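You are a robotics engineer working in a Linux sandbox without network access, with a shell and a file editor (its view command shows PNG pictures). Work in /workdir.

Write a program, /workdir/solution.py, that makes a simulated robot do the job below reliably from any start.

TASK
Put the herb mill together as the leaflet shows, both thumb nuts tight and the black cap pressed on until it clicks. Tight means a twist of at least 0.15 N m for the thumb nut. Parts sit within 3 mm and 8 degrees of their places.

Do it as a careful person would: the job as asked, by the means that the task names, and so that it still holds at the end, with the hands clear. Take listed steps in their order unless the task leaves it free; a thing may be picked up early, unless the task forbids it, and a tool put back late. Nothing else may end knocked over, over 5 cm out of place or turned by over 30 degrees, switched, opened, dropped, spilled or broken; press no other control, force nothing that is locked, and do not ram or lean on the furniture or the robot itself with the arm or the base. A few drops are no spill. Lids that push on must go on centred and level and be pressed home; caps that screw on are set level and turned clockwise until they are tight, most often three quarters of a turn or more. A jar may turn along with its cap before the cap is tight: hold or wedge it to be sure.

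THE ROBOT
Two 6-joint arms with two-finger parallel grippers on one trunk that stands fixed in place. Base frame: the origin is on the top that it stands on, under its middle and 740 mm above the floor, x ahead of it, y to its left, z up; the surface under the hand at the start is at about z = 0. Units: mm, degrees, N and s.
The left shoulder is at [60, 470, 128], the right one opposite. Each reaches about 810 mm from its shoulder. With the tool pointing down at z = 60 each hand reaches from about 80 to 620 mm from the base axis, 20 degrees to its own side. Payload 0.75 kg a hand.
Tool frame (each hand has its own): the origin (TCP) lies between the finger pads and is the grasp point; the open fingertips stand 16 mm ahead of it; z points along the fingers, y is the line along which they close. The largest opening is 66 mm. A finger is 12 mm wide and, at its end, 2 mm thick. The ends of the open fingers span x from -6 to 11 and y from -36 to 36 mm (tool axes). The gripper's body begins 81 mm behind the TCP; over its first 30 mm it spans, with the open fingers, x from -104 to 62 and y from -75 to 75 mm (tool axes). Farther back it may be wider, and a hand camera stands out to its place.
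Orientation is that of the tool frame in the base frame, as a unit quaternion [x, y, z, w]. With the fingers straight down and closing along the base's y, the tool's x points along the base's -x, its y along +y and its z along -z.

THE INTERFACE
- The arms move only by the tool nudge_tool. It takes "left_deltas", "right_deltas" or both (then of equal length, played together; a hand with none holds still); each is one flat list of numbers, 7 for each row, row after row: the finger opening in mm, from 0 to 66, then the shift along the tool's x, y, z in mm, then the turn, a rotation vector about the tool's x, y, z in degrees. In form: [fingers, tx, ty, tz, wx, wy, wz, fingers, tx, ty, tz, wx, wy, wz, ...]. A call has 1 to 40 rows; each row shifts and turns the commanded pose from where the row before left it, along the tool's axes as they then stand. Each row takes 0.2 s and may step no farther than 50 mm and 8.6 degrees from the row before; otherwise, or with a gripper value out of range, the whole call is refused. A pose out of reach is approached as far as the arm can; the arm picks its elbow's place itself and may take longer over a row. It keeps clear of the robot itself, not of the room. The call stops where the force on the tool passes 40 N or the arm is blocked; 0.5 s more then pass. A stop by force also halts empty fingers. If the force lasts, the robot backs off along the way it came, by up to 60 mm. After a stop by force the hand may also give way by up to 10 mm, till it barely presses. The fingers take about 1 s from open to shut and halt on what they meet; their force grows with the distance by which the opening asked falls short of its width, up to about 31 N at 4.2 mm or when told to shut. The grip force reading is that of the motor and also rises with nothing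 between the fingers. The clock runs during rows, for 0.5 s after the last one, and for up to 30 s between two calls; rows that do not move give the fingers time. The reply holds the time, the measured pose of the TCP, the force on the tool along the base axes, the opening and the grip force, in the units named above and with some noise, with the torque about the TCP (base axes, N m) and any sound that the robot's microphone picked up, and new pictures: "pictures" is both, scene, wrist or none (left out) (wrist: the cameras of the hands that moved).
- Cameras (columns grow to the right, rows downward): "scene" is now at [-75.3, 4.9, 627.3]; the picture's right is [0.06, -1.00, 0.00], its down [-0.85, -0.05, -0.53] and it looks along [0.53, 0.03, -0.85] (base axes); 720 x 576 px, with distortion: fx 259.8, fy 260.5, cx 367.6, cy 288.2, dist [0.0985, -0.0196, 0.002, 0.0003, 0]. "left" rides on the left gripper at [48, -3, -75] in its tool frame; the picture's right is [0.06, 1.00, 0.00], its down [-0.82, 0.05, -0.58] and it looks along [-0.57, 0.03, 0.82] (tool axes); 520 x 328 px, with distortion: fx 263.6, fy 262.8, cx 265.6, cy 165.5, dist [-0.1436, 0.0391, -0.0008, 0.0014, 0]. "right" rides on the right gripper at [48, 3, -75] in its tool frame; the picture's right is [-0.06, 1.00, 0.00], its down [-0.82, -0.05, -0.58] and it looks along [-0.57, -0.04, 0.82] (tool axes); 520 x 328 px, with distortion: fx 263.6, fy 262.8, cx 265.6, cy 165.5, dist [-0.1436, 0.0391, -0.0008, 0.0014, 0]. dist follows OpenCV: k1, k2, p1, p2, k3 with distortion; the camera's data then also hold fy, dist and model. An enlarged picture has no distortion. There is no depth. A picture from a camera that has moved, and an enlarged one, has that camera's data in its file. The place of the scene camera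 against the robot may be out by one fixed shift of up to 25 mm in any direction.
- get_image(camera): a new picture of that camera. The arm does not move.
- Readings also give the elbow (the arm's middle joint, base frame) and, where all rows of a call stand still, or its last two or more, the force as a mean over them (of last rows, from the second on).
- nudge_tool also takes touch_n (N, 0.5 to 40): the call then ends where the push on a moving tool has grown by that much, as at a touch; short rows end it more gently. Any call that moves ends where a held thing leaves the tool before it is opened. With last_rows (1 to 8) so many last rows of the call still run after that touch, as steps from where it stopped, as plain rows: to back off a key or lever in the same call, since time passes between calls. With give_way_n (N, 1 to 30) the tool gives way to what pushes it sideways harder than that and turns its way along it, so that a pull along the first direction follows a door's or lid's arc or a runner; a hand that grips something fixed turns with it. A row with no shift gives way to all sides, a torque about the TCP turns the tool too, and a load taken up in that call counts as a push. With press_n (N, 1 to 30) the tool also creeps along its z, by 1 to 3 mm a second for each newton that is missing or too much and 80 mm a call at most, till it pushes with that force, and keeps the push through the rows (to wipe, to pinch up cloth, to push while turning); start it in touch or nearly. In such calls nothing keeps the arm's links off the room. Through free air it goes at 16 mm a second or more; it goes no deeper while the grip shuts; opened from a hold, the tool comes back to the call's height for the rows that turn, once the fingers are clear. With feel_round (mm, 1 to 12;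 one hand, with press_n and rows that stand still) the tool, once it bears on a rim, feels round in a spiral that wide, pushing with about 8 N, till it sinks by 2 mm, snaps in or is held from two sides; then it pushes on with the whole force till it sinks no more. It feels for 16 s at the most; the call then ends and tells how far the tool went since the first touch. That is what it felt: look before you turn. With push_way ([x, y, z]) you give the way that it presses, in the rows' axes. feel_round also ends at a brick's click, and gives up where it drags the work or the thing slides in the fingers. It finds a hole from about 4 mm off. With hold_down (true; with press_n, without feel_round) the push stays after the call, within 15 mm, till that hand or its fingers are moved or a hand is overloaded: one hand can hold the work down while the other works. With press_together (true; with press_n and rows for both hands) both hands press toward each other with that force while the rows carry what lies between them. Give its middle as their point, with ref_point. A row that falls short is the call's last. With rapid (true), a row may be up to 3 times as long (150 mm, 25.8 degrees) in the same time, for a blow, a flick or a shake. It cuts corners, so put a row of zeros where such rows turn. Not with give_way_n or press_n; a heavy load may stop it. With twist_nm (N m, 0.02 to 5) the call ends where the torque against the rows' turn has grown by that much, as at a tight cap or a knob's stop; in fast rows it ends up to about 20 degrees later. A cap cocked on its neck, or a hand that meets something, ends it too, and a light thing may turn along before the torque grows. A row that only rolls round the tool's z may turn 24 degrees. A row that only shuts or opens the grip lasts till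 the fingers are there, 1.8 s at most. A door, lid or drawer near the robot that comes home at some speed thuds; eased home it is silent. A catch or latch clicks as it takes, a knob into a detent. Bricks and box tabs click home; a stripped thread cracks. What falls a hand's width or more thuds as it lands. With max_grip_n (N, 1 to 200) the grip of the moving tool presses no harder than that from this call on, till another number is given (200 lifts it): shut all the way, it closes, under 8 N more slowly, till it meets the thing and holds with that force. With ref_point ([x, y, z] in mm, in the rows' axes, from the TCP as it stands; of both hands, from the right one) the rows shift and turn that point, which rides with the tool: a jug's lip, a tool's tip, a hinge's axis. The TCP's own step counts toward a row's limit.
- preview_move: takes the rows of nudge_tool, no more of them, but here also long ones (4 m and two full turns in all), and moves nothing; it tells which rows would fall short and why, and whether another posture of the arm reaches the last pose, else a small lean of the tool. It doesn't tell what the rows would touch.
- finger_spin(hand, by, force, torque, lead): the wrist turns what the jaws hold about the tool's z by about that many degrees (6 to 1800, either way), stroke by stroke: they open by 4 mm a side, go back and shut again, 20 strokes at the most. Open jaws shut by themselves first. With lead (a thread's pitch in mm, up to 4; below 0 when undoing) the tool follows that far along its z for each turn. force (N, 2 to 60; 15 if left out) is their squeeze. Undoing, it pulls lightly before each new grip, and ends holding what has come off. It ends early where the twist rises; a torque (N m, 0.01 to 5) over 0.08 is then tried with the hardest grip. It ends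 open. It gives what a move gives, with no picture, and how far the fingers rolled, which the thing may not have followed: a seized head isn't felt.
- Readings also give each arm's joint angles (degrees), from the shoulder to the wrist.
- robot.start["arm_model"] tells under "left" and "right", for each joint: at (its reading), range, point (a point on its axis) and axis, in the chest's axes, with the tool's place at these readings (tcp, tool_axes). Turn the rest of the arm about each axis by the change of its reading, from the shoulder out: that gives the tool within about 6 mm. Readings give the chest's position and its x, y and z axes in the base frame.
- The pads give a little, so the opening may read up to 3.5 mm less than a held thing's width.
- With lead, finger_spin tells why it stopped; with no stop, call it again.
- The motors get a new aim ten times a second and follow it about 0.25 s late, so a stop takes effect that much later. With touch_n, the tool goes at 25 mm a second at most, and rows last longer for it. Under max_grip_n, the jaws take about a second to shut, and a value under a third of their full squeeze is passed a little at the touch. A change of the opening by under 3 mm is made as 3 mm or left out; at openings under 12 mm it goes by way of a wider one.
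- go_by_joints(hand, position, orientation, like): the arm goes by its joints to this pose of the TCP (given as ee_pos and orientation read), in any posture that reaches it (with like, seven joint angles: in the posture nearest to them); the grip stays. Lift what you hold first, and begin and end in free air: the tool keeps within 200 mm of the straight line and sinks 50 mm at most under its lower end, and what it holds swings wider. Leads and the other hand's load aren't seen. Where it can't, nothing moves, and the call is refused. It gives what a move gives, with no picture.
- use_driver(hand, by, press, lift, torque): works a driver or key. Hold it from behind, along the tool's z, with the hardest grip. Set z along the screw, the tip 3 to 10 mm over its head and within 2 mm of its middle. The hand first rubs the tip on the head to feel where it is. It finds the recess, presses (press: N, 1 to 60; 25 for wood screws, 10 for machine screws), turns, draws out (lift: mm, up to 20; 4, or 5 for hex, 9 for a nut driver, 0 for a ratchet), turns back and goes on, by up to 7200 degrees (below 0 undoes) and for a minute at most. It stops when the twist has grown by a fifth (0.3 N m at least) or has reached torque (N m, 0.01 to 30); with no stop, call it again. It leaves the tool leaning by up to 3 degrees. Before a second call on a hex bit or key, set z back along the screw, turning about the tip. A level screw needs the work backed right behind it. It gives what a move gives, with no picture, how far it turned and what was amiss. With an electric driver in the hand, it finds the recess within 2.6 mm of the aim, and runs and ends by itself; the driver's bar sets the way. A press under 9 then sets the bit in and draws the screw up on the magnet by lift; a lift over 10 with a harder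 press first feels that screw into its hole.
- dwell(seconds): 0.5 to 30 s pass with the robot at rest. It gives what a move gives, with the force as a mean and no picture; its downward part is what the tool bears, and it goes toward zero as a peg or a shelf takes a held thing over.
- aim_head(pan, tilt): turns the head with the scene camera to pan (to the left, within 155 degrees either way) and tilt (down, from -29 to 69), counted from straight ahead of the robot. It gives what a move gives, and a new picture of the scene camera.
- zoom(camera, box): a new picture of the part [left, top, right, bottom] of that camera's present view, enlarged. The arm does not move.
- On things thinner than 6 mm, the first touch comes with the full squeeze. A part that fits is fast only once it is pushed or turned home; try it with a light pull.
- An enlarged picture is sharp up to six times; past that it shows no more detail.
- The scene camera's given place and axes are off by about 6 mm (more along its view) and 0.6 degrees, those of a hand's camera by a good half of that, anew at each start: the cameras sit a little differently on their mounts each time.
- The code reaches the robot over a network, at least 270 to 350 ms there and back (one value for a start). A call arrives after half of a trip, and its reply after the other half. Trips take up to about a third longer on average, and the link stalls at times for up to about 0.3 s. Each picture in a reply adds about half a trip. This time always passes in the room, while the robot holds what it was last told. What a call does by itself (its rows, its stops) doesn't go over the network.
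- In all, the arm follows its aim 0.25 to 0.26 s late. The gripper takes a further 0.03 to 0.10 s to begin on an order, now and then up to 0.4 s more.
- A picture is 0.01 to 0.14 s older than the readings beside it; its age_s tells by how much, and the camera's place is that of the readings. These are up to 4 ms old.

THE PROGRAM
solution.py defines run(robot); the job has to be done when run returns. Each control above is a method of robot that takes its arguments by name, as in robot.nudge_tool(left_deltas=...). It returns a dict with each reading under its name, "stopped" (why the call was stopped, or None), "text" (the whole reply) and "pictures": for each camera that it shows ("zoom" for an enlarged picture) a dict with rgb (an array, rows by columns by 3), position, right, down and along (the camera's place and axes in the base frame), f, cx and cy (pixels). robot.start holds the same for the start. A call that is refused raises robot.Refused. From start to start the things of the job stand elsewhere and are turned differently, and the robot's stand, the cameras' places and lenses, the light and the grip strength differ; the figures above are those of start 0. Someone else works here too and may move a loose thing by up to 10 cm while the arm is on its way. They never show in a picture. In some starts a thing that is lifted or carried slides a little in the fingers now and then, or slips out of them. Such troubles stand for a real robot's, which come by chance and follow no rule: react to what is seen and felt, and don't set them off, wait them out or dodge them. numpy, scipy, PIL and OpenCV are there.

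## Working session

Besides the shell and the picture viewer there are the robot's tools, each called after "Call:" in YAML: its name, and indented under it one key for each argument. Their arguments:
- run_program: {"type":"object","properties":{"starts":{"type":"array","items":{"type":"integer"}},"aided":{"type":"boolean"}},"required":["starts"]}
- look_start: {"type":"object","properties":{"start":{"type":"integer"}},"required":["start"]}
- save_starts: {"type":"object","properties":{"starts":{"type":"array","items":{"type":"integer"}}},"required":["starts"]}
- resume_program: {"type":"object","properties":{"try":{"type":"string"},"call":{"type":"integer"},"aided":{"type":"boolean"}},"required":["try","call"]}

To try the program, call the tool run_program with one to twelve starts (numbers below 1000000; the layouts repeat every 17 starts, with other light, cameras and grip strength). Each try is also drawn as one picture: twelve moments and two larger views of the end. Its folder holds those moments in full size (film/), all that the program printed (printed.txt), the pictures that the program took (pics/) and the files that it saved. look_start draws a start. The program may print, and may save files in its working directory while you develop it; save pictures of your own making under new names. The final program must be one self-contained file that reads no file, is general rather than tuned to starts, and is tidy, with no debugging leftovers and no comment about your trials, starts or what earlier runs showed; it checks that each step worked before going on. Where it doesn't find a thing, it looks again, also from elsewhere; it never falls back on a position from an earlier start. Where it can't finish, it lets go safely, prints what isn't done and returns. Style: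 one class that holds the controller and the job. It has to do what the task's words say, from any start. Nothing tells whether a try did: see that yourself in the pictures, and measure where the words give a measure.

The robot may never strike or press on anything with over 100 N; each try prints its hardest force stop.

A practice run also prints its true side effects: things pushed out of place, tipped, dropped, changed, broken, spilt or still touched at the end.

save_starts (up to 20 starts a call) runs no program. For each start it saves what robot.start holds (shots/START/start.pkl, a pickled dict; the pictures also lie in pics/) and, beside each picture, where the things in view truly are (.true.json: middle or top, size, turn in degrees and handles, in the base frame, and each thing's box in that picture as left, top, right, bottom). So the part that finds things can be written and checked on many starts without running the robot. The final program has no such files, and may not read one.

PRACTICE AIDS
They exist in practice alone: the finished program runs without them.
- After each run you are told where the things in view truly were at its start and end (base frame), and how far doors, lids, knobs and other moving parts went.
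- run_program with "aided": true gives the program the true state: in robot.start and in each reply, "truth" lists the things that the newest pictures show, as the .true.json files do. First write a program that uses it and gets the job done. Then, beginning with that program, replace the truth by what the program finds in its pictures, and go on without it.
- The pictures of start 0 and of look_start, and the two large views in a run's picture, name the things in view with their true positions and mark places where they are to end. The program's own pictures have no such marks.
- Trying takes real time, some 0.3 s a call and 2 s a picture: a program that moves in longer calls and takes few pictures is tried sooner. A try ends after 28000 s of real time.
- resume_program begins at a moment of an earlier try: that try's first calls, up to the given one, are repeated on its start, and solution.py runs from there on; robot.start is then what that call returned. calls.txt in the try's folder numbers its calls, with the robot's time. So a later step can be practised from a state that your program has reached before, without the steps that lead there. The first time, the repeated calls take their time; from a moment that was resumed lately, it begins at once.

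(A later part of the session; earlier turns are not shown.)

```bash
cd /workdir/dev; cat src/10_geometry.py src/20_shapes.py
```

```text
"""Put the herb mill together with two soft arms, guided by their cameras.

Things are found by fitting edge models of them to the pictures. All poses are
4 x 4 matrices in the mill's frame: the origin lies on the table under the
spindle, x points away from the robot and z up. Units are mm, degrees and N.
"""
import re
from contextlib import suppress
from functools import lru_cache, partial
from itertools import product
from types import SimpleNamespace as Record

import cv2
import numpy as np
from scipy.optimize import least_squares
from scipy.spatial import ConvexHull, cKDTree
from scipy.spatial.transform import Rotation

AHEAD, LEFT, UP = np.eye(3)
HOME = np.eye(4)


# ------------------------------------------------------------------ poses

def turn(vector):
    return cv2.Rodrigues(np.radians(np.asarray(vector, float)))[0]


def rotvec(pose):
    return Rotation.from_matrix(pose[:3, :3]).as_rotvec(degrees=True)


def frame(place=(0, 0, 0), axes=None):
    pose = np.eye(4)
    pose[:3, 3] = place
    if axes is not None:
        pose[:3, :3] = axes
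    return pose


def upright(place, yaw=0.0):
    return frame(place, turn(UP * yaw))


def inverse(pose):
    return frame(-pose[:3, :3].T @ pose[:3, 3], pose[:3, :3].T)


def carry(pose, points):
    return np.asarray(points, float) @ pose[:3, :3].T + pose[:3, 3]


def shifted(pose, change):
    """The pose moved by change[:3] and turned about its origin by change[3:]."""
    return frame(pose[:3, 3] + change[:3], turn(change[3:6]) @ pose[:3, :3])


def difference(pose, other):
    """The change that takes the other pose to this one."""
    return np.r_[pose[:3, 3] - other[:3, 3], rotvec(pose @ inverse(other))]


def raised(pose, height):
    return frame(UP * height) @ pose


def pointing(yaw, lean):
    """Tool axes with the fingers down, leaning forward in the direction yaw."""
    return turn(UP * yaw) @ turn([0, -lean, 0]) @ np.diag([-1.0, 1.0, -1.0])


def heading(vector):
    return np.degrees(np.arctan2(vector[1], vector[0]))


def slant(pose):
    return np.degrees(np.arccos(np.clip(pose[2, 2], -1, 1)))


def wrap(angle, period=360):
    return (angle + period / 2) % period - period / 2


def norm(vectors):
    return np.linalg.norm(vectors, axis=-1)


def unit(vectors):
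    return vectors / (norm(vectors)[..., None] + 1e-12)


# ----------------------------------------------------------------- shapes
# A loft is a stack of closed rings of corners; a solid is a set of lofts.

def lathe(profile, at=(0, 0), sides=40, phase=0):
    angle = np.radians(phase + np.arange(sides) * 360 / sides)
    return np.array([np.c_[at[0] + r * np.cos(angle), at[1] + r * np.sin(angle), np.full(sides, z)]
                     for r, z in profile])


def oblong(x0, x1, y0, y1, z):
    return [(x0, y0, z), (x1, y0, z), (x1, y1, z), (x0, y1, z)]


def closed(*rings):
    rings = np.array(rings, float)
    ends = [np.tile(ring.mean(0), (len(ring), 1)) for ring in (rings[0], rings[-1])]
    return np.array([ends[0], *rings, ends[1]])


def prism(corners, z0, z1):
    return closed(*[np.c_[corners, np.full(len(corners), z)] for z in (z0, z1)])


def block(x0, x1, y0, y1, z0, z1):
    return closed(oblong(x0, x1, y0, y1, z0), oblong(x0, x1, y0, y1, z1))


def tongue(start, end, radius):
    """The outline of a strip along x with a round end."""
    angle = np.linspace(-np.pi / 2, np.pi / 2, 11)
    return np.r_[np.c_[end + radius * np.cos(angle), radius * np.sin(angle)],
                 [(start, radius), (start, -radius)]]


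def mirrored(loft):
    return (loft * [1, -1, 1])[:, ::-1]


def solid(lofts, spacing=1.0, counts=None):
    """The faces of the lofts, and points along their edges with the normals to both sides."""
    faces, normals, edges = [], [], []
    for rings in lofts:
        beside = np.roll(rings, -1, 1)
        quads = np.stack([rings[:-1], beside[:-1], beside[1:], rings[1:]], 2)
        normal = unit(np.cross(quads[:, :, 2] - quads[:, :, 0], quads[:, :, 3] - quads[:, :, 1]))
        first = normal[-1:] if np.allclose(rings[0], rings[-1]) else -normal[:1]
        faces.append(quads.reshape(-1, 4, 3))
        normals.append(normal.reshape(-1, 3))
        for ends, other in ((beside[:-1], np.r_[first, normal[:-1]]), (rings[1:], np.roll(normal, 1, 1))):
            edges.append(np.stack([rings[:-1], ends, other, normal], 2).reshape(-1, 4, 3))
    edges = np.concatenate(edges)
    length = norm(edges[:, 1] - edges[:, 0])
    bend = np.sum(edges[:, 2] * edges[:, 3], 1)
    if counts is None:
        counts = np.maximum(1, np.round(length / spacing)).astype(int) * ((length > 1e-6) & (bend < 0.99999))
    index = np.repeat(np.arange(len(edges)), counts)
    share = (np.arange(len(index)) - (np.cumsum(counts) - counts)[index] + 0.5) / counts[index]
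    start, end, left, right = edges[index].transpose(1, 0, 2)
    return Record(faces=np.concatenate(faces), normals=np.concatenate(normals), counts=counts,
                  points=start + (end - start) * share[:, None], along=unit(end - start),
                  left=left, right=right, crease=bend[index] < 0.88, length=length[index] / counts[index])


def merged(solids):
    """Solids, each at its pose, as one."""
    whole = Record(**{field: np.concatenate([getattr(shape, field) for shape, _ in solids])
                      for field in ("crease", "length")})
    for field in ("faces", "points", "normals", "along", "left", "right"):
        setattr(whole, field, np.concatenate([
            getattr(shape, field) @ pose[:3, :3].T + pose[:3, 3] * (field in ("faces", "points"))
            for shape, pose in solids]))
    return whole


def surface(shape, spacing=3.0):
    """Points spread over the faces of a solid."""
    points = []
    for a, b, c, d in shape.faces:
        u, v = (np.linspace(0, 1, 2 + int(max(norm(p), norm(q)) / spacing))
                for p, q in ((b - a, c - d), (d - a, c - b)))
        near, far = a + u[:, None] * (b - a), d + u[:, None] * (c - d)
        points.append((near + v[:, None, None] * (far - near)).reshape(-1, 3))
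    points = np.concatenate(points)
    return points[np.unique(np.round(points / spacing * 1.2), axis=0, return_index=True)[1]]


def hidden(shape, eye, points):
    """Which of the points the solid hides from the eye."""
    front = np.sum((eye - shape.faces[:, 0]) * shape.normals, 1) > 0
    faces, normals, rays = (a.astype(np.float32) for a in
                            (shape.faces[front] - eye, shape.normals[front], points - eye))
    hit = rays @ normals.T - np.sum(faces[:, 0] * normals, 1) < -0.25
    for k in range(4):
        hit &= rays @ np.cross(faces[:, k], faces[:, (k + 1) % 4]).T <= 1e-3
    return hit.any(1)


# ------------------------------------------------- the mill and its parts

STUD_Y, SPINDLE_TOP, FLOOR, PLATE = 60.0, 168.0, 7.0, 67.1
ORDER = ["spindle", "ring", "hopper", "first nut", "second nut", "lid", "collar", "crank", "cap", "box"]
KIND = {"hopper": "hopper", "box": "box", "lid": "lid", "spindle rest": "rest", "crank": "crank", "ring": "ring",
        "spindle": "spindle", "collar": "collar", "first nut": "nut", "second nut": "nut", "cap": "cap"}
LIKENESS = {"hopper": 0.7, "box": 0.72, "lid": 0.68, "rest": 0.74, "crank": 0.73, "ring": 0.7, "spindle": 0.73,
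            "collar": 0.73, "nut": 0.74, "cap": 0.77}      # the least share of a thing's edges that must fit
EVIDENCE = {"hopper": 250, "box": 200, "lid": 100, "crank": 130, "ring": 80, "spindle": 70,
            "collar": 60, "nut": 33, "cap": 38}      # the least evidence for a fallen part


def mill_lofts():
    corner = np.arctan2(76, 54)
    angle = np.r_[np.linspace(-corner, corner, 13)[:-1], np.linspace(corner, np.pi - corner, 9)[:-1]]
    ways = np.c_[np.cos(np.r_[angle, angle + np.pi]), np.sin(np.r_[angle, angle + np.pi])]
    rim = 1 / np.max(np.abs(ways) / [54, 76], 1)[:, None]
    plate = np.array([np.c_[ways * r, np.full(len(ways), z)] for r, z in (
        (19.5, 57.9), (rim, 57.9), (rim, 67.1), (27.9, 67.1), (27.9, 74.5), (24.5, 74.5), (23.5, 73.5),
        (23.5, 67.4), (19.5, 67.4), (19.5, 57.9))])
    wall = block(-49.5, 50, 30.1, 44.7, 6.5, 57.9)
    stud = lathe([(8.6, 67.1), (8.1, 75.3), (3.1, 75.3), (3.1, 87.4), (2.5, 88), (0, 88)], (0, STUD_Y), 24)
    return [plate, wall, mirrored(wall), stud, mirrored(stud), block(-77.9, 55.8, -56, 56, 0, 6.5),
            block(-11.9, 11.9, -78.2, 78.2, 0, 2.1), block(-49.5, -39, -30.1, 30.1, 48, 57.9),
            lathe([(9.3, 50), (9.3, 67.8), (5.6, 67.8), (3.8, 66), (3.8, 50)], sides=32)]


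def spindle_lofts():
    return [lathe([(0, 0), (2.7, 0), (3.7, 1), (3.7, 15.1), (14.9, 15.1), (6.1, 35.4), (4.8, 35.4), (4.8, 92.6),
                   (4.1, 93.4), (0, 93.4)], sides=32),
            lathe([(4.5, 93.4), (4.5, 105.1), (3, 106.4), (0, 106.4)], sides=6, phase=30),
            lathe([(3, 106.4), (3, 114), (2, 115), (0, 115)], sides=24)]


def hopper_lofts():
    ear = prism(tongue(25, STUD_Y, 9.55), 0, 5.9)
    hole = lathe([(3.21, 5.91), (3.2, 5.91), (3.2, 0)], (STUD_Y, 0), 20)
    bridge = block(9.3, 34, -2.8, 2.8, 42, 45.7)
    return [lathe([(25, 0), (28.1, 0), (28.1, 12.1), (20.7, 12.4), (36.1, 35.9), (36.1, 48), (33.1, 48),
                   (33.1, 35.9), (17.7, 12.4), (25, 0)]),
            lathe([(4.9, 36), (10.3, 36), (10.3, 48), (4.9, 48), (4.9, 36)], sides=24),
            *[loft * [s, s, 1] for loft in (ear, hole, bridge) for s in (1, -1)]]


def crank_lofts():
    return [lathe([(0, 0), (9.1, 0), (9.1, 12), (0, 12)], sides=32), block(7, 65.2, -5.6, 5.6, 0.1, 3.1),
            lathe([(4.56, 12.01), (4.55, 12.01), (4.55, 9)], sides=6, phase=30),
            lathe([(5.9, 3.1), (5.9, 8.6), (10.85, 17.3), (10.85, 28), (6, 33), (0, 33)], (57.6, 0), 32)]


def box_lofts():
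    def ring(front, back, side, cut, z):
        return [(front, -side, z), (back - 2.3 * cut, -side, z), (back, cut - side, z), (back, side - cut, z),
                (back - 2.3 * cut, side, z), (front, side, z)]

    knob = lathe([(0, -52.5), (7.1, -52.5), (7.7, -51.9), (7.7, -42.6), (3.8, -42.6), (3.8, -35.5)], (0, 20), 20)
    return [closed(*[ring(-35.5, 52.5, 29, 2.6, z) for z in (0, 38)],
                   *[ring(-27.3, 46.6, 24.9, 0.1, z) for z in (38, 4.8)]), knob[..., [2, 0, 1]]]


def leaflet_lofts():
    return [closed(oblong(-96, -93, -210, 210, 1), oblong(53, 56, -210, 210, 265)), block(-90, 96, -210, 210, 0, 2)]


LOFTS = {
    "mill": mill_lofts(), "leaflet": leaflet_lofts(), "spindle": spindle_lofts(), "hopper": hopper_lofts(),
    "crank": crank_lofts(), "box": box_lofts(),
    "rest": [block(-32, 32, -32, 32, 0, 22), lathe([(4.51, 22.01), (4.5, 22.01), (4.5, 17)])],
    "ring": [lathe([(16.5, 0), (23, 0), (23, 19), (22, 20), (17.4, 20), (12.9, 11.8), (16.5, 0)])],
    "nut": [lathe([(3.85, 0), (7.2, 0), (7.2, 4.3), (11.6, 4.3), (11.6, 14), (3.2, 14), (3.2, 0.7), (3.85, 0)])],
    "lid": [lathe([(5.2, 0), (37, 0), (37, 3), (12.1, 3), (12.1, 15), (5.2, 15), (5.2, 0)])],
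    "collar": [lathe([(5.15, 0), (16.3, 0), (16.3, 10), (6.3, 10), (5.15, 8.8), (5.15, 0)])],
    "cap": [lathe([(3.1, 5), (3.1, 1.1), (4.2, 0), (8.8, 0), (8.8, 11.4), (5, 15), (0, 15)])],
}
SHAPES = {kind: solid(lofts, {"mill": 1.5, "leaflet": 4}.get(kind, 1)) for kind, lofts in LOFTS.items()}
SPACING = {kind: {"mill": 4.5, "leaflet": 10}.get(kind, 3) for kind in SHAPES}
CLOUDS = {kind: surface(shape, SPACING[kind]) for kind, shape in SHAPES.items()}
# For each part that is held about its axis: the width there, the height of the grip from above and from
# below, the lowest height for the fingertips, and the best lean of the hand (below 0 its camera is on top).
GRIPS = {"spindle": (9.6, 66, 66, 45, 24), "ring": (46, 15, 4, 8.6, 16), "hopper": (20.6, 43.5, 6, 36, -16),
         "nut": (23.2, 9, 7.5, 3.5, 0), "lid": (24.2, 10, 7, 4.4, -24), "collar": (33.3, 6.5, 3.5, 1.4, -24),
         "crank": (16, 7.5, 4, 1.6, -24), "cap": (17.5, 8, 3.5, 2, -24)}
# The height of each part in its place, and the heights above that at which it meets a hole or a pin.
SEATS = {"spindle": (52.7, [15.1]), "ring": (67.5, [100, 7]), "hopper": (76, [56, 12]), "nut": (82, [6]),
         "lid": (124, [44]), "collar": (139, [29]), "crank": (149, [19, 10]), "cap": (161, [7])}
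BOX_DEPTH = 88.0    # how far the box goes into the mill
KNOB = np.array([-53.0, 0.0, 20.0])     # the end of the box's knob
CRANK_KNOB = np.array([57.6, 0.0, 22.6])    # the middle of the crank's knob
STROKE = 40.0       # how far the fingers can turn a nut beside the hopper
TWIST = 0.19        # N m that a nut has to withstand; 0.15 counts as tight
PERIOD = {"box": 360, "crank": 360, "leaflet": 360, "hopper": 180, "rest": 90}     # of the looks of what is not round


# ------------------------------------------------------------ the gripper

def finger_rings(opening, thickness):
    return np.array([[(-33, 7, -54), (36, 7, -54), (36, 21, -54), (-33, 21, -54)],
                     [(-15.6, 3.1, -14), (15.5, 3.1, -14), (15.5, thickness[0], -14), (-15.6, thickness[1], -14)],
                     [(-4.5, 0, 16), (5.7, 0, 16), (5.7, thickness[2], 16), (-4.5, thickness[2], 16)]]
                    ) + [0, opening / 2, 0]


def finger_solid(opening):
    """The fingers as their own camera sees them; only the edges near the tips are kept."""
    finger = closed(*finger_rings(opening, (5.7, 14.9, 0.55)))
    shape = solid([finger, mirrored(finger)], 0.7)
    near = shape.points[:, 2] > -13.9
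    for field in ("points", "along", "left", "right", "crease", "length"):
        setattr(shape, field, getattr(shape, field)[near])
    return shape


@lru_cache(maxsize=None)
def hand_hull(opening):
    """Six-sided blocks that enclose the hand, as planes in the tool's frame; its body has room to spare."""
    rings = finger_rings(opening, (11.5, 11.5, 2))
    rail = [[(-x, y, -103), (-x, y, -79), (x, y, -79), (x, y, -103)] for x, y in ((36, 0), (26, 77))]
    half = [closed(*rings[:2]), closed(*rings[1:]), block(-28, 28, opening / 2, opening / 2 + 28, -79, -52), closed(*rail)]
    lofts = [*half, *map(mirrored, half), block(30, 71, -17, 17, -107, -69),
             block(-113, -30, -28, 28, -159, -95), block(-43, 43, -41, 41, -240, -103)]
    shape = solid(lofts, 1000)
    keep = np.tile(np.isin(np.arange(12), (0, 4, 5, 6, 7, 8)), len(lofts))
    normals = shape.normals[keep]
    return Record(normals=normals.astype(np.float32),
                  corners=np.concatenate([loft[1:3].reshape(-1, 3) for loft in lofts]),
                  levels=np.max(shape.faces[keep] @ normals[..., None], (1, 2)).astype(np.float32))


def hull_gap(hull, pose, cloud):
    """How far the hull, at the pose, keeps from the points."""
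    points = (cloud - pose[:3, 3].astype(np.float32)) @ pose[:3, :3].astype(np.float32)
    points = points[np.all((points > hull.corners.min(0) - 30) & (points < hull.corners.max(0) + 30), 1)]
    heights = hull.normals @ points.T - hull.levels[:, None]
    return float(heights.reshape(len(heights) // 6, 6, -1).max(1).min(initial=30))


def slot(depth):
    """The box's pose with its rear end this far into the mill."""
    return frame([depth - 102, 0, FLOOR])


def in_slot(pose, depth):
    """Whether a box in this pose is in its slot, at least so deep."""
    return slot(depth)[0, 3] < pose[0, 3] < 0 and abs(pose[1, 3]) < 8 and abs(heading(pose[:3, 0])) < 12 and slant(pose) < 12


def gripping(place, axes, past):
    """The tool's pose with the fingertips this far past a place."""
    return frame(place + axes[:, 2] * (past - 16), axes)


def touching_knob(axes):
    """The pose, in the box's frame, in which the shut fingers touch the end of its knob.

    Fingers that lean toward it lie against it with their sides, so that their thin tips do not dig in.
    """
    tool = gripping(KNOB, axes, np.clip(4 + 28 * axes[0, 2], 3, 13.5))
    while hull_gap(hand_hull(0), tool, CLOUDS["box"]) < 0:
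        tool = frame([-1, 0, 0]) @ tool
    return tool


def seat_at(pose, *passes, cost=0):
    return Record(pose=pose, passes=passes, cost=cost)


def period(kind, pose):
    """The turn on the table after which a thing looks the same again; 0 if every turn does."""
    return PERIOD.get(kind, 0) if abs(pose[2, 2]) > 0.98 else 360


def twins(kind):
    """The turns about its own axis that leave a round part as it is."""
    return np.array([HOME] if kind in PERIOD else [upright([0, 0, 0], yaw) for yaw in range(0, 360, 15)])


@lru_cache(maxsize=None)
def stances(kind):
    """The poses in which a part can rest on the table and that look unlike each other, the upright one first."""
    found, cloud = [HOME], CLOUDS[kind]
    faces = np.unique(ConvexHull(SHAPES[kind].faces.reshape(-1, 3)).equations.round(4), axis=0)
    heights = -(faces[:, :3] @ cloud.mean(0) + faces[:, 3])
    for face, height in sorted(zip(faces, heights), key=lambda entry: entry[1]):
        foot, down = cloud.mean(0) + height * face[:3], unit(face[:3])
        if kind not in PERIOD:
            down = np.array([norm(down[:2]), 0, down[2]])
        axes = turn([0, 180 - slant(frame(axes=np.tile(down, (3, 1)))), 0]) @ turn(UP * -heading(down))
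        if np.all(faces[:, :3] @ foot + faces[:, 3] < 0.02) and all(axes[2] @ other[2, :3] < 0.95 for other in found):
            found.append(frame(UP * -(cloud @ axes[2]).min(), axes))
    return [stance for stance in found if stance[2, 3] < 54 and abs(wrap(slant(stance), 90)) < 35
            and (kind != "collar" or slant(stance) < 170)]      # the collar is the same either way up


def resting(kind, pose):
    """The steady stances to put a part down in that lead no farther from upright than its pose is."""
    if kind == "spindle":       # it topples from its tip
        return stances(kind)[1:]
    return [stance for stance in stances(kind)
            if slant(stance) < slant(pose) + 20 and (70 < slant(stance) < 100 or abs(stance[2, 2]) > 0.85)]


def box_grasps(fallen):
    """Grasps across the box, and on its front wall."""
    for lean, yaw in product(range(-175, 176, 7), (0, 180)):
        steep = max(0, min(abs(lean), 180 - abs(lean)) - 40) / 15
        if abs(lean) < 65:
            yield from ((gripping([x, 0, 26], pointing(yaw, lean), 8), 58, 66, steep) for x in (-28, -16))
            yield from ((gripping([-31.4, y, 34.5], pointing(yaw + 90, lean), 4), 8.2, 20, 2 + steep) for y in (-14, 0, 14))
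        elif fallen:
            yield gripping([-16, 0, 12], pointing(yaw, lean), 6), 58, 66, steep


def round_grasps(kind, fallen):
    """Grasps across a part's axis; to right a fallen part, also from its side and from below."""
    width, above, below, floor, best = GRIPS[kind]
    yaws = {"crank": range(30, 360, 60), "hopper": range(0, 360, 15)}.get(kind, [0])    # the crank's hub has six flats
    ways = [(range(0, 57, 8), yaws, width, UP * above, above - floor)]
    if fallen:
        ways += [((48, 56) * (floor > 2), yaws, width, UP * above, above - 1.5),
                 ((90,), yaws, width, UP * (above + below) / 2, np.inf),
                 ((116, 124, 132, 140, 160, 180), yaws, 56.2 if kind == "hopper" else width, UP * below,
                  min(CLOUDS[kind][:, 2].max() - below - 1.5, 9))]
    if fallen and kind == "crank":
        ways += [(range(0, 181, 12), range(0, 360, 30), 21.7, CRANK_KNOB, 9)]
    for leans, yaws, width, place, room in ways:
        for lean, yaw in product(leans, yaws):
            across, along = np.sin(np.radians(lean)), abs(np.cos(np.radians(lean)))
            past = min((room - 5.7 * across) / along,
                       max((width / 2 - 1.5 - 5.7 * along) / across, 4) if across > 0.7 else 16)
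            for way in {lean, -lean}:
                yield (gripping(place, pointing(yaw, way), past), width, min(width + 14, 66),
                       min(abs(way - best), 80) / 20 + (lean > 45) + 0.2 * max(0, 4 - past))


@lru_cache(maxsize=None)
def grasps(kind, fallen=False):
    """The ways to hold a part: the tool's pose in the part's frame, the width held and the opening before."""
    cloud, usable = CLOUDS[kind].astype(np.float32), []
    for pose, width, opening, cost in box_grasps(fallen) if kind == "box" else round_grasps(kind, fallen):
        if all(hull_gap(hand_hull(opening), pose @ frame(UP * -back), cloud) > 0.8 for back in (0, 12, 25)):
            cramped = max(0, 6 - hull_gap(hand_hull(opening + 2), raised(pose, 5), cloud))
            usable.append(Record(pose=pose, width=width, opening=opening, cost=cost + 0.5 * cramped))
    return usable
```

```bash
cd /workdir/dev; cat src/30_vision.py src/40_arm.py
```

```text
# ----------------------------------------------------------------- vision

def new_view(rgb, pose, f, c, dist=None):
    """A picture with its lens; the tone is a log colour that edges are sought in."""
    return Record(rgb=rgb, tone=np.log(cv2.GaussianBlur(rgb.astype(np.float32), (0, 0), 0.9) + 25), pose=pose,
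                  size=np.array(rgb.shape[1::-1]), f=np.array(f), c=np.array(c), dist=dist,
                  maps={}, screens=[], depth=None)


def make_view(picture):
    u, _, v = np.linalg.svd(np.array([picture["right"], picture["down"], picture["along"]], float).T)
    return new_view(picture["rgb"], frame(picture["position"], u @ v), [picture["f"], picture.get("fy", picture["f"])],
                    [picture["cx"], picture["cy"]], picture.get("dist"))


def mosaic(tiles, f):
    """Overlapping enlargements from one place as a single view with the focal length f."""
    low = np.min([-tile.c / tile.f for tile in tiles], 0) * f
    size = (np.max([(tile.size - tile.c) / tile.f for tile in tiles], 0) * f - low).astype(int).tolist()
    rgb, weight = np.zeros((size[1], size[0], 3), np.float32), np.zeros(size[::-1], np.float32)
    for tile in tiles:
        scale = f / tile.f
        warp = np.c_[np.diag(scale), -low - scale * tile.c]
        smooth = cv2.GaussianBlur(tile.rgb.astype(np.float32), (0, 0), 0.35 / scale[0])
        piece = cv2.warpAffine(smooth, warp, size, borderMode=cv2.BORDER_REPLICATE)
        inner = np.minimum.outer(*[np.minimum(np.arange(n), np.arange(n)[::-1]) for n in tile.size[::-1]])
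        share = cv2.warpAffine(inner.astype(np.float32) ** 2, warp, size) + 1e-4
        both = (share > 1) & (weight > 1)
        if both.any():
            piece *= np.median(rgb[both] + 1, 0) / np.median(piece[both] + 1, 0)
        weight += share
        rgb += (piece - rgb) * (share / weight)[..., None]
    view = new_view(np.clip(rgb, 0, 255).astype(np.uint8), tiles[0].pose, [f, f], -low)
    view.screens = tiles[0].screens
    return view


def project(view, points):
    """Pixels of points that are given in the camera's frame."""
    flat = points[..., :2] / np.maximum(points[..., 2:], 1)
    if view.dist is not None:
        k1, k2, p1, p2 = view.dist[:4]
        x, y = flat[..., 0], flat[..., 1]
        r = np.minimum(x * x + y * y, 2.5)
        scale = 1 + k1 * r + k2 * r * r
        flat = np.stack([x * scale + 2 * p1 * x * y + p2 * (r + 2 * x * x),
                         y * scale + p1 * (r + 2 * y * y) + 2 * p2 * x * y], -1)
    return flat * view.f + view.c


def edges_toward(camera, shape, pose):
    """The indices of the edge points that are on the solid's silhouette or on a crease facing the camera."""
    rays = carry(inverse(pose), camera[:3, 3]) - shape.points
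    left, right = np.sum(rays * shape.left, 1) > 0, np.sum(rays * shape.right, 1) > 0
    return np.flatnonzero((left != right) | (shape.crease & left))


def unhidden(camera, shape, pose, seen, others=()):
    for other, place in [*others, (shape, pose)]:
        back = inverse(place)
        seen = seen[~hidden(other, carry(back, camera[:3, 3]), carry(back @ pose, shape.points[seen]))]
    return seen


def outline(view, camera, shape, pose, others=()):
    """The indices of the edge points that the picture shows past the other solids."""
    seen = edges_toward(camera, shape, pose)
    points = carry(inverse(camera) @ pose, shape.points[seen])
    pixels = project(view, points)
    inside = (points[:, 2] > 15) & np.all((pixels > 3) & (pixels < view.size - 4), 1)
    return unhidden(camera, shape, pose, seen[inside], others)


def edge_pixels(view, relative, shape, seen):
    """Pixels of edge points, the edges' normals there and the length that each stands for."""
    pixels = project(view, carry(relative, shape.points[seen]))
    along = project(view, carry(relative, shape.points[seen] + 0.5 * shape.along[seen])) - pixels
    return pixels, unit(along)[:, ::-1] * [-1, 1], 2 * norm(along) * shape.length[seen]


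def edge_strength(gradient, grain=0.012):
    return np.clip((gradient - grain) / (4.2 * grain), 0, 1)


def edge_maps(view, slack):
    """For eight directions, how strong an edge lies within the slack of each pixel."""
    if slack not in view.maps:
        gx, gy = (cv2.Sobel(view.tone, cv2.CV_32F, *way) / 8 for way in ((1, 0), (0, 1)))
        xx, xy, yy = (gx * gx).sum(2), (gx * gy).sum(2), (gy * gy).sum(2)
        angle = 0.5 * np.arctan2(2 * xy, xx - yy)
        gradient = np.sqrt(xx + yy)
        grain = max(0.012, float(np.percentile(gradient[::3, ::3], 60)))
        strength = edge_strength(gradient, grain) * np.hypot(xx - yy, 2 * xy) / (xx + yy + 1e-9)
        disc = cv2.getStructuringElement(cv2.MORPH_ELLIPSE, (2 * slack + 1,) * 2)
        maps = [cv2.GaussianBlur(cv2.dilate(strength * np.cos(angle - np.float32(k * np.pi / 8)) ** 8, disc),
                                 (0, 0), 0.5 + slack / 2) for k in range(8)]
        view.maps[slack] = np.array([maps[k] - 0.35 * maps[(k + 4) % 8] for k in range(8)], np.float16)
    return view.maps[slack]


def directions(normals):
    """Which of the edge maps applies to each normal."""
    return np.round(np.arctan2(normals[:, 1], normals[:, 0]) * 8 / np.pi).astype(int) % 8


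def sweep(view, camera, shape, pose, shifts, slack, others=(), count=90):
    """How well the edges of a solid fit the picture at each of its shifts."""
    relative = inverse(camera) @ pose
    seen = edges_toward(camera, shape, pose)
    total = np.cumsum(edge_pixels(view, relative, shape, seen)[2])
    seen = seen[np.searchsorted(total, (np.arange(2 * count) * 0.618034 % 1) * total[-1])]
    seen = unhidden(camera, shape, pose, seen, others)[:count]
    if len(seen) < 14:
        return np.zeros(len(shifts))
    ways = directions(edge_pixels(view, relative, shape, seen)[1])
    points = carry(relative, shape.points[seen]).astype(np.float32)
    moves = (shifts @ camera[:3, :3]).astype(np.float32)
    maps, scores, alive = edge_maps(view, slack), np.zeros(len(shifts)), np.arange(len(shifts))
    for stage in (slice(0, 13), slice(13, count)):
        moved = points[stage] + moves[alive, None]
        pixels = np.round(project(view, moved)).astype(int)
        u, v = (np.clip(pixels[..., k], 0, view.size[k] - 1) for k in (0, 1))
        shown = (u == pixels[..., 0]) & (v == pixels[..., 1])
        if view.depth is not None:
            shown &= moved[..., 2] < view.depth[v, u]
        scores[alive] += np.where(shown, maps[ways[stage], v, u], 0.1).sum(1) / len(seen)
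        alive = np.argsort(-scores)[:max(40, len(shifts) // 12)]
    return scores


def grid(reach, step, axes=np.eye(3)[:2]):
    """A square of shifts in the plane of two axes."""
    steps = np.arange(-reach, reach + step / 2, step)
    return (steps[:, None, None] * axes[0] + steps[:, None] * axes[1]).reshape(-1, 3)


def match(view, relative, shape, seen, reach):
    """For each edge point the nearby edge in the picture; and the share that lies right on one."""
    pixels, normals, lengths = edge_pixels(view, relative, shape, seen)
    steps = np.arange(-np.ceil(2 * reach) - 2, np.ceil(2 * reach) + 3)
    profile = 0
    for aside in (-1.5, 0, 1.5):
        at = (pixels + aside * normals[:, ::-1] * [1, -1])[:, None] + steps[:, None] * normals[:, None]
        profile = profile + cv2.remap(view.tone, at.astype(np.float32), None, cv2.INTER_LINEAR,
                                      borderMode=cv2.BORDER_REPLICATE) / 3
    gradient = norm(profile[:, 2:] - profile[:, :-2]) / 2
    before, here, after = gradient[:, :-2], gradient[:, 1:-1], gradient[:, 2:]
    offsets = steps[2:-2] + np.clip((before - after) / np.minimum(2 * (before - 2 * here + after), -1e-9), -0.5, 0.5)
    strength = edge_strength(here) * (here > before) * (here >= after)
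    likely = strength * np.exp(-0.5 * (offsets / reach) ** 2)
    best = (np.arange(len(seen)), likely.argmax(1))
    weights = np.minimum(lengths, 6) / 6
    support = np.max(strength * (np.abs(offsets) < 1.5), 1)
    return Record(pixels=pixels + normals * offsets[best][:, None], normals=normals, weights=likely[best] * weights,
                  quality=np.sum(weights * support) / max(weights.sum(), 1e-9))


def fit(scene, spread, reaches=(8, 6, 4, 3, 2, 1.5, 1.5)):
    """Fit parameters, expected within the spread of zero, to the edges in the pictures.

    scene(parameters) lists (view, camera, shape, pose, solids in the way).
    """
    spread = np.array(spread, float)
    x, hessian = np.zeros(len(spread)), np.diag(spread ** -2)

    def misses(values):
        return np.concatenate([
            np.sum((project(view, carry(inverse(camera) @ pose, shape.points[points])) - m.pixels) * m.normals, 1)
            for (view, camera, shape, pose, _), points, m in zip(scene(values), seen, found) if m])

    for stage, reach in enumerate(reaches):
        items = scene(x)
        if stage % 3 == 0:
            seen = [outline(*item) for item in items]
        found = [match(view, inverse(camera) @ pose, shape, points, reach) if len(points) > 3 else None
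                 for (view, camera, shape, pose, _), points in zip(items, seen)]
        if not any(found):
            break
        miss, trust = misses(x), np.concatenate([m.weights for m in found if m])
        slopes = np.stack([(misses(x + 0.01 * way) - miss) / 0.01 for way in np.eye(len(x))], 1)
        step = np.zeros(len(x))
        for _ in range(4):
            weights = trust / (1 + ((miss + slopes @ step) / (0.4 * reach)) ** 2) / 4
            hessian = slopes.T @ (slopes * weights[:, None]) + np.diag(spread ** -2)
            step = -np.linalg.solve(hessian, slopes.T @ (weights * miss) + x / spread ** 2)
        x = x + step
    return Record(x=x, quality=[m.quality if m else 0.0 for m in found], covariance=np.linalg.inv(hessian))


def resect(view, camera, shape, reach, others=(), spread=(20, 4)):
    """Find a camera's pose from a solid at the origin, which may appear off by reach (mm)."""
    middle = shape.points.mean(0)
    way = unit(middle - camera[:3, 3])
    pixel = norm(middle - camera[:3, 3]) / view.f[0]
    best = (-1, camera)
    if reach > 8 * pixel:
        shifts = grid(reach, 3 * pixel, unit(np.cross(way, camera[:3, :2].T)))
        for roll, nearer in product((-5, 0, 5) if reach > 20 else (0,), (-15, 0, 15) if reach > 20 else (0,)):
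            trial = shifted(camera, np.r_[way * nearer, way * roll])
            scores = sweep(view, trial, shape, HOME, shifts, 3, others, 150)
            best = max(best, (scores.max(), frame(-shifts[scores.argmax()]) @ trial), key=lambda b: b[0])
    result = fit(lambda x: [(view, shifted(best[1], x), shape, HOME, others)], np.repeat(spread, 3),
                 (10, 8, 6, 5, 4, 3, 2, 1.5, 1.5))
    return Record(pose=shifted(best[1], result.x), quality=result.quality[0], covariance=result.covariance)


def cover(view, points, spacing):
    """Note in the view's depth map that the points, this far apart on a surface, hide what is behind them."""
    points = carry(inverse(view.pose), points)
    points = points[np.argsort(-points[:, 2])[:np.sum(points[:, 2] > 15)]]
    depth = np.full(view.size[::-1], np.inf, np.float32)
    for pixel, z in zip(np.clip(project(view, points), -1e4, 1e4).round().astype(int).tolist(), points[:, 2].tolist()):
        cv2.circle(depth, pixel, int(0.7 * spacing * view.f[0] / z) + 2, z - 6, -1)
    view.depth = depth if view.depth is None else np.minimum(view.depth, depth)


def refine(view, kind, pose, others, spread=(6, 6, 0.6, 0.3, 0.3, 6), reaches=(7, 5, 4, 3, 2, 1.5), pivot=None):
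    """Fit the pose of a thing, and tell how well and with what share of its edges it shows.

    The spread is that of shifts along and turns about the axes of the pivot.
    """
    shape = SHAPES[kind]
    if pivot is None:
        pivot, spread = frame(pose[:3, 3]), np.r_[spread[:5], spread[5] if period(kind, pose) else 0.01]
    relative = inverse(pivot) @ pose
    result = fit(lambda x: [(view, view.pose, shape, pivot @ shifted(HOME, x) @ relative, others)], spread, reaches)
    pose = pivot @ shifted(HOME, result.x) @ relative
    whole = unhidden(view.pose, shape, pose, edges_toward(view.pose, shape, pose))
    share = shape.length[outline(view, view.pose, shape, pose, others)].sum() / shape.length[whole].sum()
    return Record(kind=kind, pose=pose, quality=result.quality[0], share=share, covariance=result.covariance)


def evidence(view, kind, pose, others):
    """The length (mm) of a thing's edges that shows, less a fifth of all that should; edges on one line count once."""
    distance = norm(view.pose[:3, 3] - pose[:3, 3])
    if view.f[0] > 3 * distance:
        view = mosaic([view], 2.5 * distance)
    seen = outline(view, view.pose, SHAPES[kind], pose, others)
    pixels, normals, lengths = edge_pixels(view, inverse(view.pose) @ pose, SHAPES[kind], seen)
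    crowding = (np.exp(-norm(pixels[:, None] - pixels) ** 2 / 8) * np.abs(normals @ normals.T)) @ lengths / 5
    u, v = pixels.round().astype(int).T
    support = edge_maps(view, 1)[directions(normals), v, u]
    return (lengths / np.maximum(crowding, 1)) @ (support - 0.2) * distance / view.f[0]


def candidates(view, kind, low, high, poses, count):
    """The places between two corners on the table at which the part fits the view best."""
    cell = norm(view.pose[:3, 3] - np.r_[(low + high) / 2, 0]) / 4.5
    counts = np.ceil((high - low) / cell).astype(int)
    half = (high - low) / counts / 2
    step = 2.6 * 4.5 * cell / view.f[0]
    shifts = grid(half.max(), step)
    shifts = shifts[np.all(np.abs(shifts[:, :2]) < half + step / 2, 1)]
    found = []
    for index, stance in product(np.ndindex(*counts), poses):
        pose = frame(np.r_[low + (2 * np.array(index) + 1) * half, 0]) @ stance
        scores = sweep(view, view.pose, SHAPES[kind], pose, shifts, 2)
        for _ in range(3):
            best = shifts[scores.argmax()]
            found.append((scores.max(), frame(best) @ pose))
            scores[norm(shifts - best) < 15] = -1
    kept = []
    for _, pose in sorted(found, key=lambda entry: -entry[0]):
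        if len(kept) < count and sum(norm(pose[:3, 3] - other[:3, 3]) < 15 for other in kept) < min(len(poses), 2):
            kept.append(pose)
    return kept


def polish(view, kind, pose, reach, turns=0.0, others=(), plane=None):
    """The pose, slid and turned in a plane (the table's, if none is given), that fits the view best."""
    if plane is None:
        plane, turns = frame(carry(pose, CLOUDS[kind].mean(0))), turns * bool(period(kind, pose))
    distance = norm(view.pose[:3, 3] - plane[:3, 3])
    if view.f[0] > 2.2 * distance:
        view = mosaic([view], 1.7 * distance)
    step = 1.5 * distance / view.f[0]
    angle = max(np.degrees(1.5 * step / norm(carry(inverse(plane) @ pose, CLOUDS[kind])[:, :2]).max()), 2)
    shifts, best = grid(reach, step, plane[:3, :2].T), (-1, pose)
    for k in range(-round(turns / angle), round(turns / angle) + 1):
        trial = plane @ upright([0, 0, 0], k * angle) @ inverse(plane) @ pose
        scores = sweep(view, view.pose, SHAPES[kind], trial, shifts, 1, others, 150)
        best = max(best, (scores.max(), frame(shifts[scores.argmax()]) @ trial), key=lambda entry: entry[0])
    return Record(score=best[0], pose=best[1])

# --------------------------------------------------------------- the arms

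SIDES = {"left": 1, "right": -1}
SHOULDER = np.array([60.0, 470.0, 128.0])
UPPER_ARM, FOREARM, HAND = np.array([59.55, 300.0]), 300.0, 199.7
LINKS = np.array([(0, 0, 0), (59.55, 0, 300), (200, 0, 0), (100, 0, 0), (104.7, 0, 0), (95, 0, 0)])
FLANGE = np.array([[0.0, 0, 1], [0, 1, 0], [-1, 0, 0]])
JOINT_LOW = np.array([-62, -90, 22, -100, 15, -168])
JOINT_HIGH = np.array([76, 64, 170, 100, 116, 168])
STIFFNESS = np.array([43, 265, 227, 78, 37, 10.4])      # N m per radian


def chain(side, q):
    """The tool's pose in the base frame, with each joint's place and axis."""
    sign = SIDES[side]
    axes, place, points, ways = np.eye(3), SHOULDER * [1, sign, 1], [], []
    for way, angle, link in zip(([0, 0, -sign], [0, 1, 0], [0, 1, 0], [-sign, 0, 0], [0, 1, 0], [-sign, 0, 0]),
                                q - [0, 0, 90, 0, 0, 0], LINKS):
        points.append(place)
        ways.append(axes @ way)
        axes = axes @ turn(np.multiply(way, angle))
        place = place + axes @ link
    return Record(pose=frame(place, axes @ FLANGE), points=np.array(points), axes=np.array(ways))


def joints_for(side, poses):
    """The joint angles that give a pose in the base frame (or each of many), or that come nearest to it."""
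    sign, upper = SIDES[side], norm(UPPER_ARM)
    x, y, z = np.moveaxis(poses[..., :3, 3] - HAND * poses[..., :3, 2] - SHOULDER * [1, sign, 1], -1, 0)
    out = np.hypot(x, y)
    span = np.hypot(out, z)
    rise = np.arctan2(z, out) + np.arccos(np.clip((upper ** 2 + span ** 2 - FOREARM ** 2) / (2 * upper * span), -1, 1))
    shoulder = np.radians(heading(UPPER_ARM)) - rise
    yaw, pitch = np.arctan2(y, x), np.arctan2(upper * np.sin(rise) - z, out - upper * np.cos(rise))
    ahead, left, up = np.moveaxis(poses[..., :3, :3] @ FLANGE.T, (-2, -1), (0, 1))
    ahead, left = np.cos(yaw) * ahead + np.sin(yaw) * left, np.cos(yaw) * left - np.sin(yaw) * ahead
    ahead, up = np.cos(pitch) * ahead - np.sin(pitch) * up, np.cos(pitch) * up + np.sin(pitch) * ahead
    return np.degrees(np.stack([-sign * yaw, shoulder, pitch - shoulder + np.pi / 2, -sign * np.arctan2(left[0], -up[0]),
                                np.arccos(np.clip(ahead[0], -1, 1)), -sign * np.arctan2(ahead[1], ahead[2])], -1))


def strain(q):
    """How awkward a posture is: it grows as joints near their limits, and is infinite beyond them."""
    room = np.minimum(q - JOINT_LOW, JOINT_HIGH - q)
    return np.where(room > 0, [3, 1, 5, 1, 3, 2] * np.exp(-np.abs(room) / [3, 8, 14, 25, 9, 9]), np.inf).sum(-1)


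def within_limits(q):
    return bool(strain(q) < np.inf)


def jacobian(side, q, point=(0, 0, 0)):
    """How a point of the tool shifts (mm) and turns (degrees) for a degree of each joint."""
    arm = chain(side, q)
    return np.r_[np.radians(np.cross(arm.axes, carry(arm.pose, point) - arm.points)).T, arm.axes.T]


def gravity(side, q):
    """The torque (N m) that the arm's weight puts on each joint."""
    arm = chain(side, q)
    p = arm.points
    centres = [0.25 * p[1] + 0.75 * p[2], (p[2] + p[3]) / 2, (p[3] + p[4]) / 2, (p[4] + p[5]) / 2,
               carry(arm.pose, [-8, 0, -95])]
    torque = np.zeros(6)
    for link, (mass, centre) in enumerate(zip((0.8, 0.32, 0.41, 0.12, 0.75), centres), 2):
        torque[:link] += mass * 9.81e-3 * np.sum(arm.axes * np.cross(UP, centre - p), 1)[:link]
    return torque


def trunk_cloud():
    """Points on the camera mast and on the feet of the arms."""
    mast = lathe([(48, 0), (48, 60), (40, 60), (40, 620)], sides=16)
    feet = [lathe([(112, 0), (112, 15), (75, 15), (75, 150), (0, 170)], SHOULDER[:2] * [1, sign], 24)
            for sign in (1, -1)]
    return surface(solid([mast, *feet], 1000), 12)


TRUNK = trunk_cloud()


# ---------------------------------------------------------------- the job
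```

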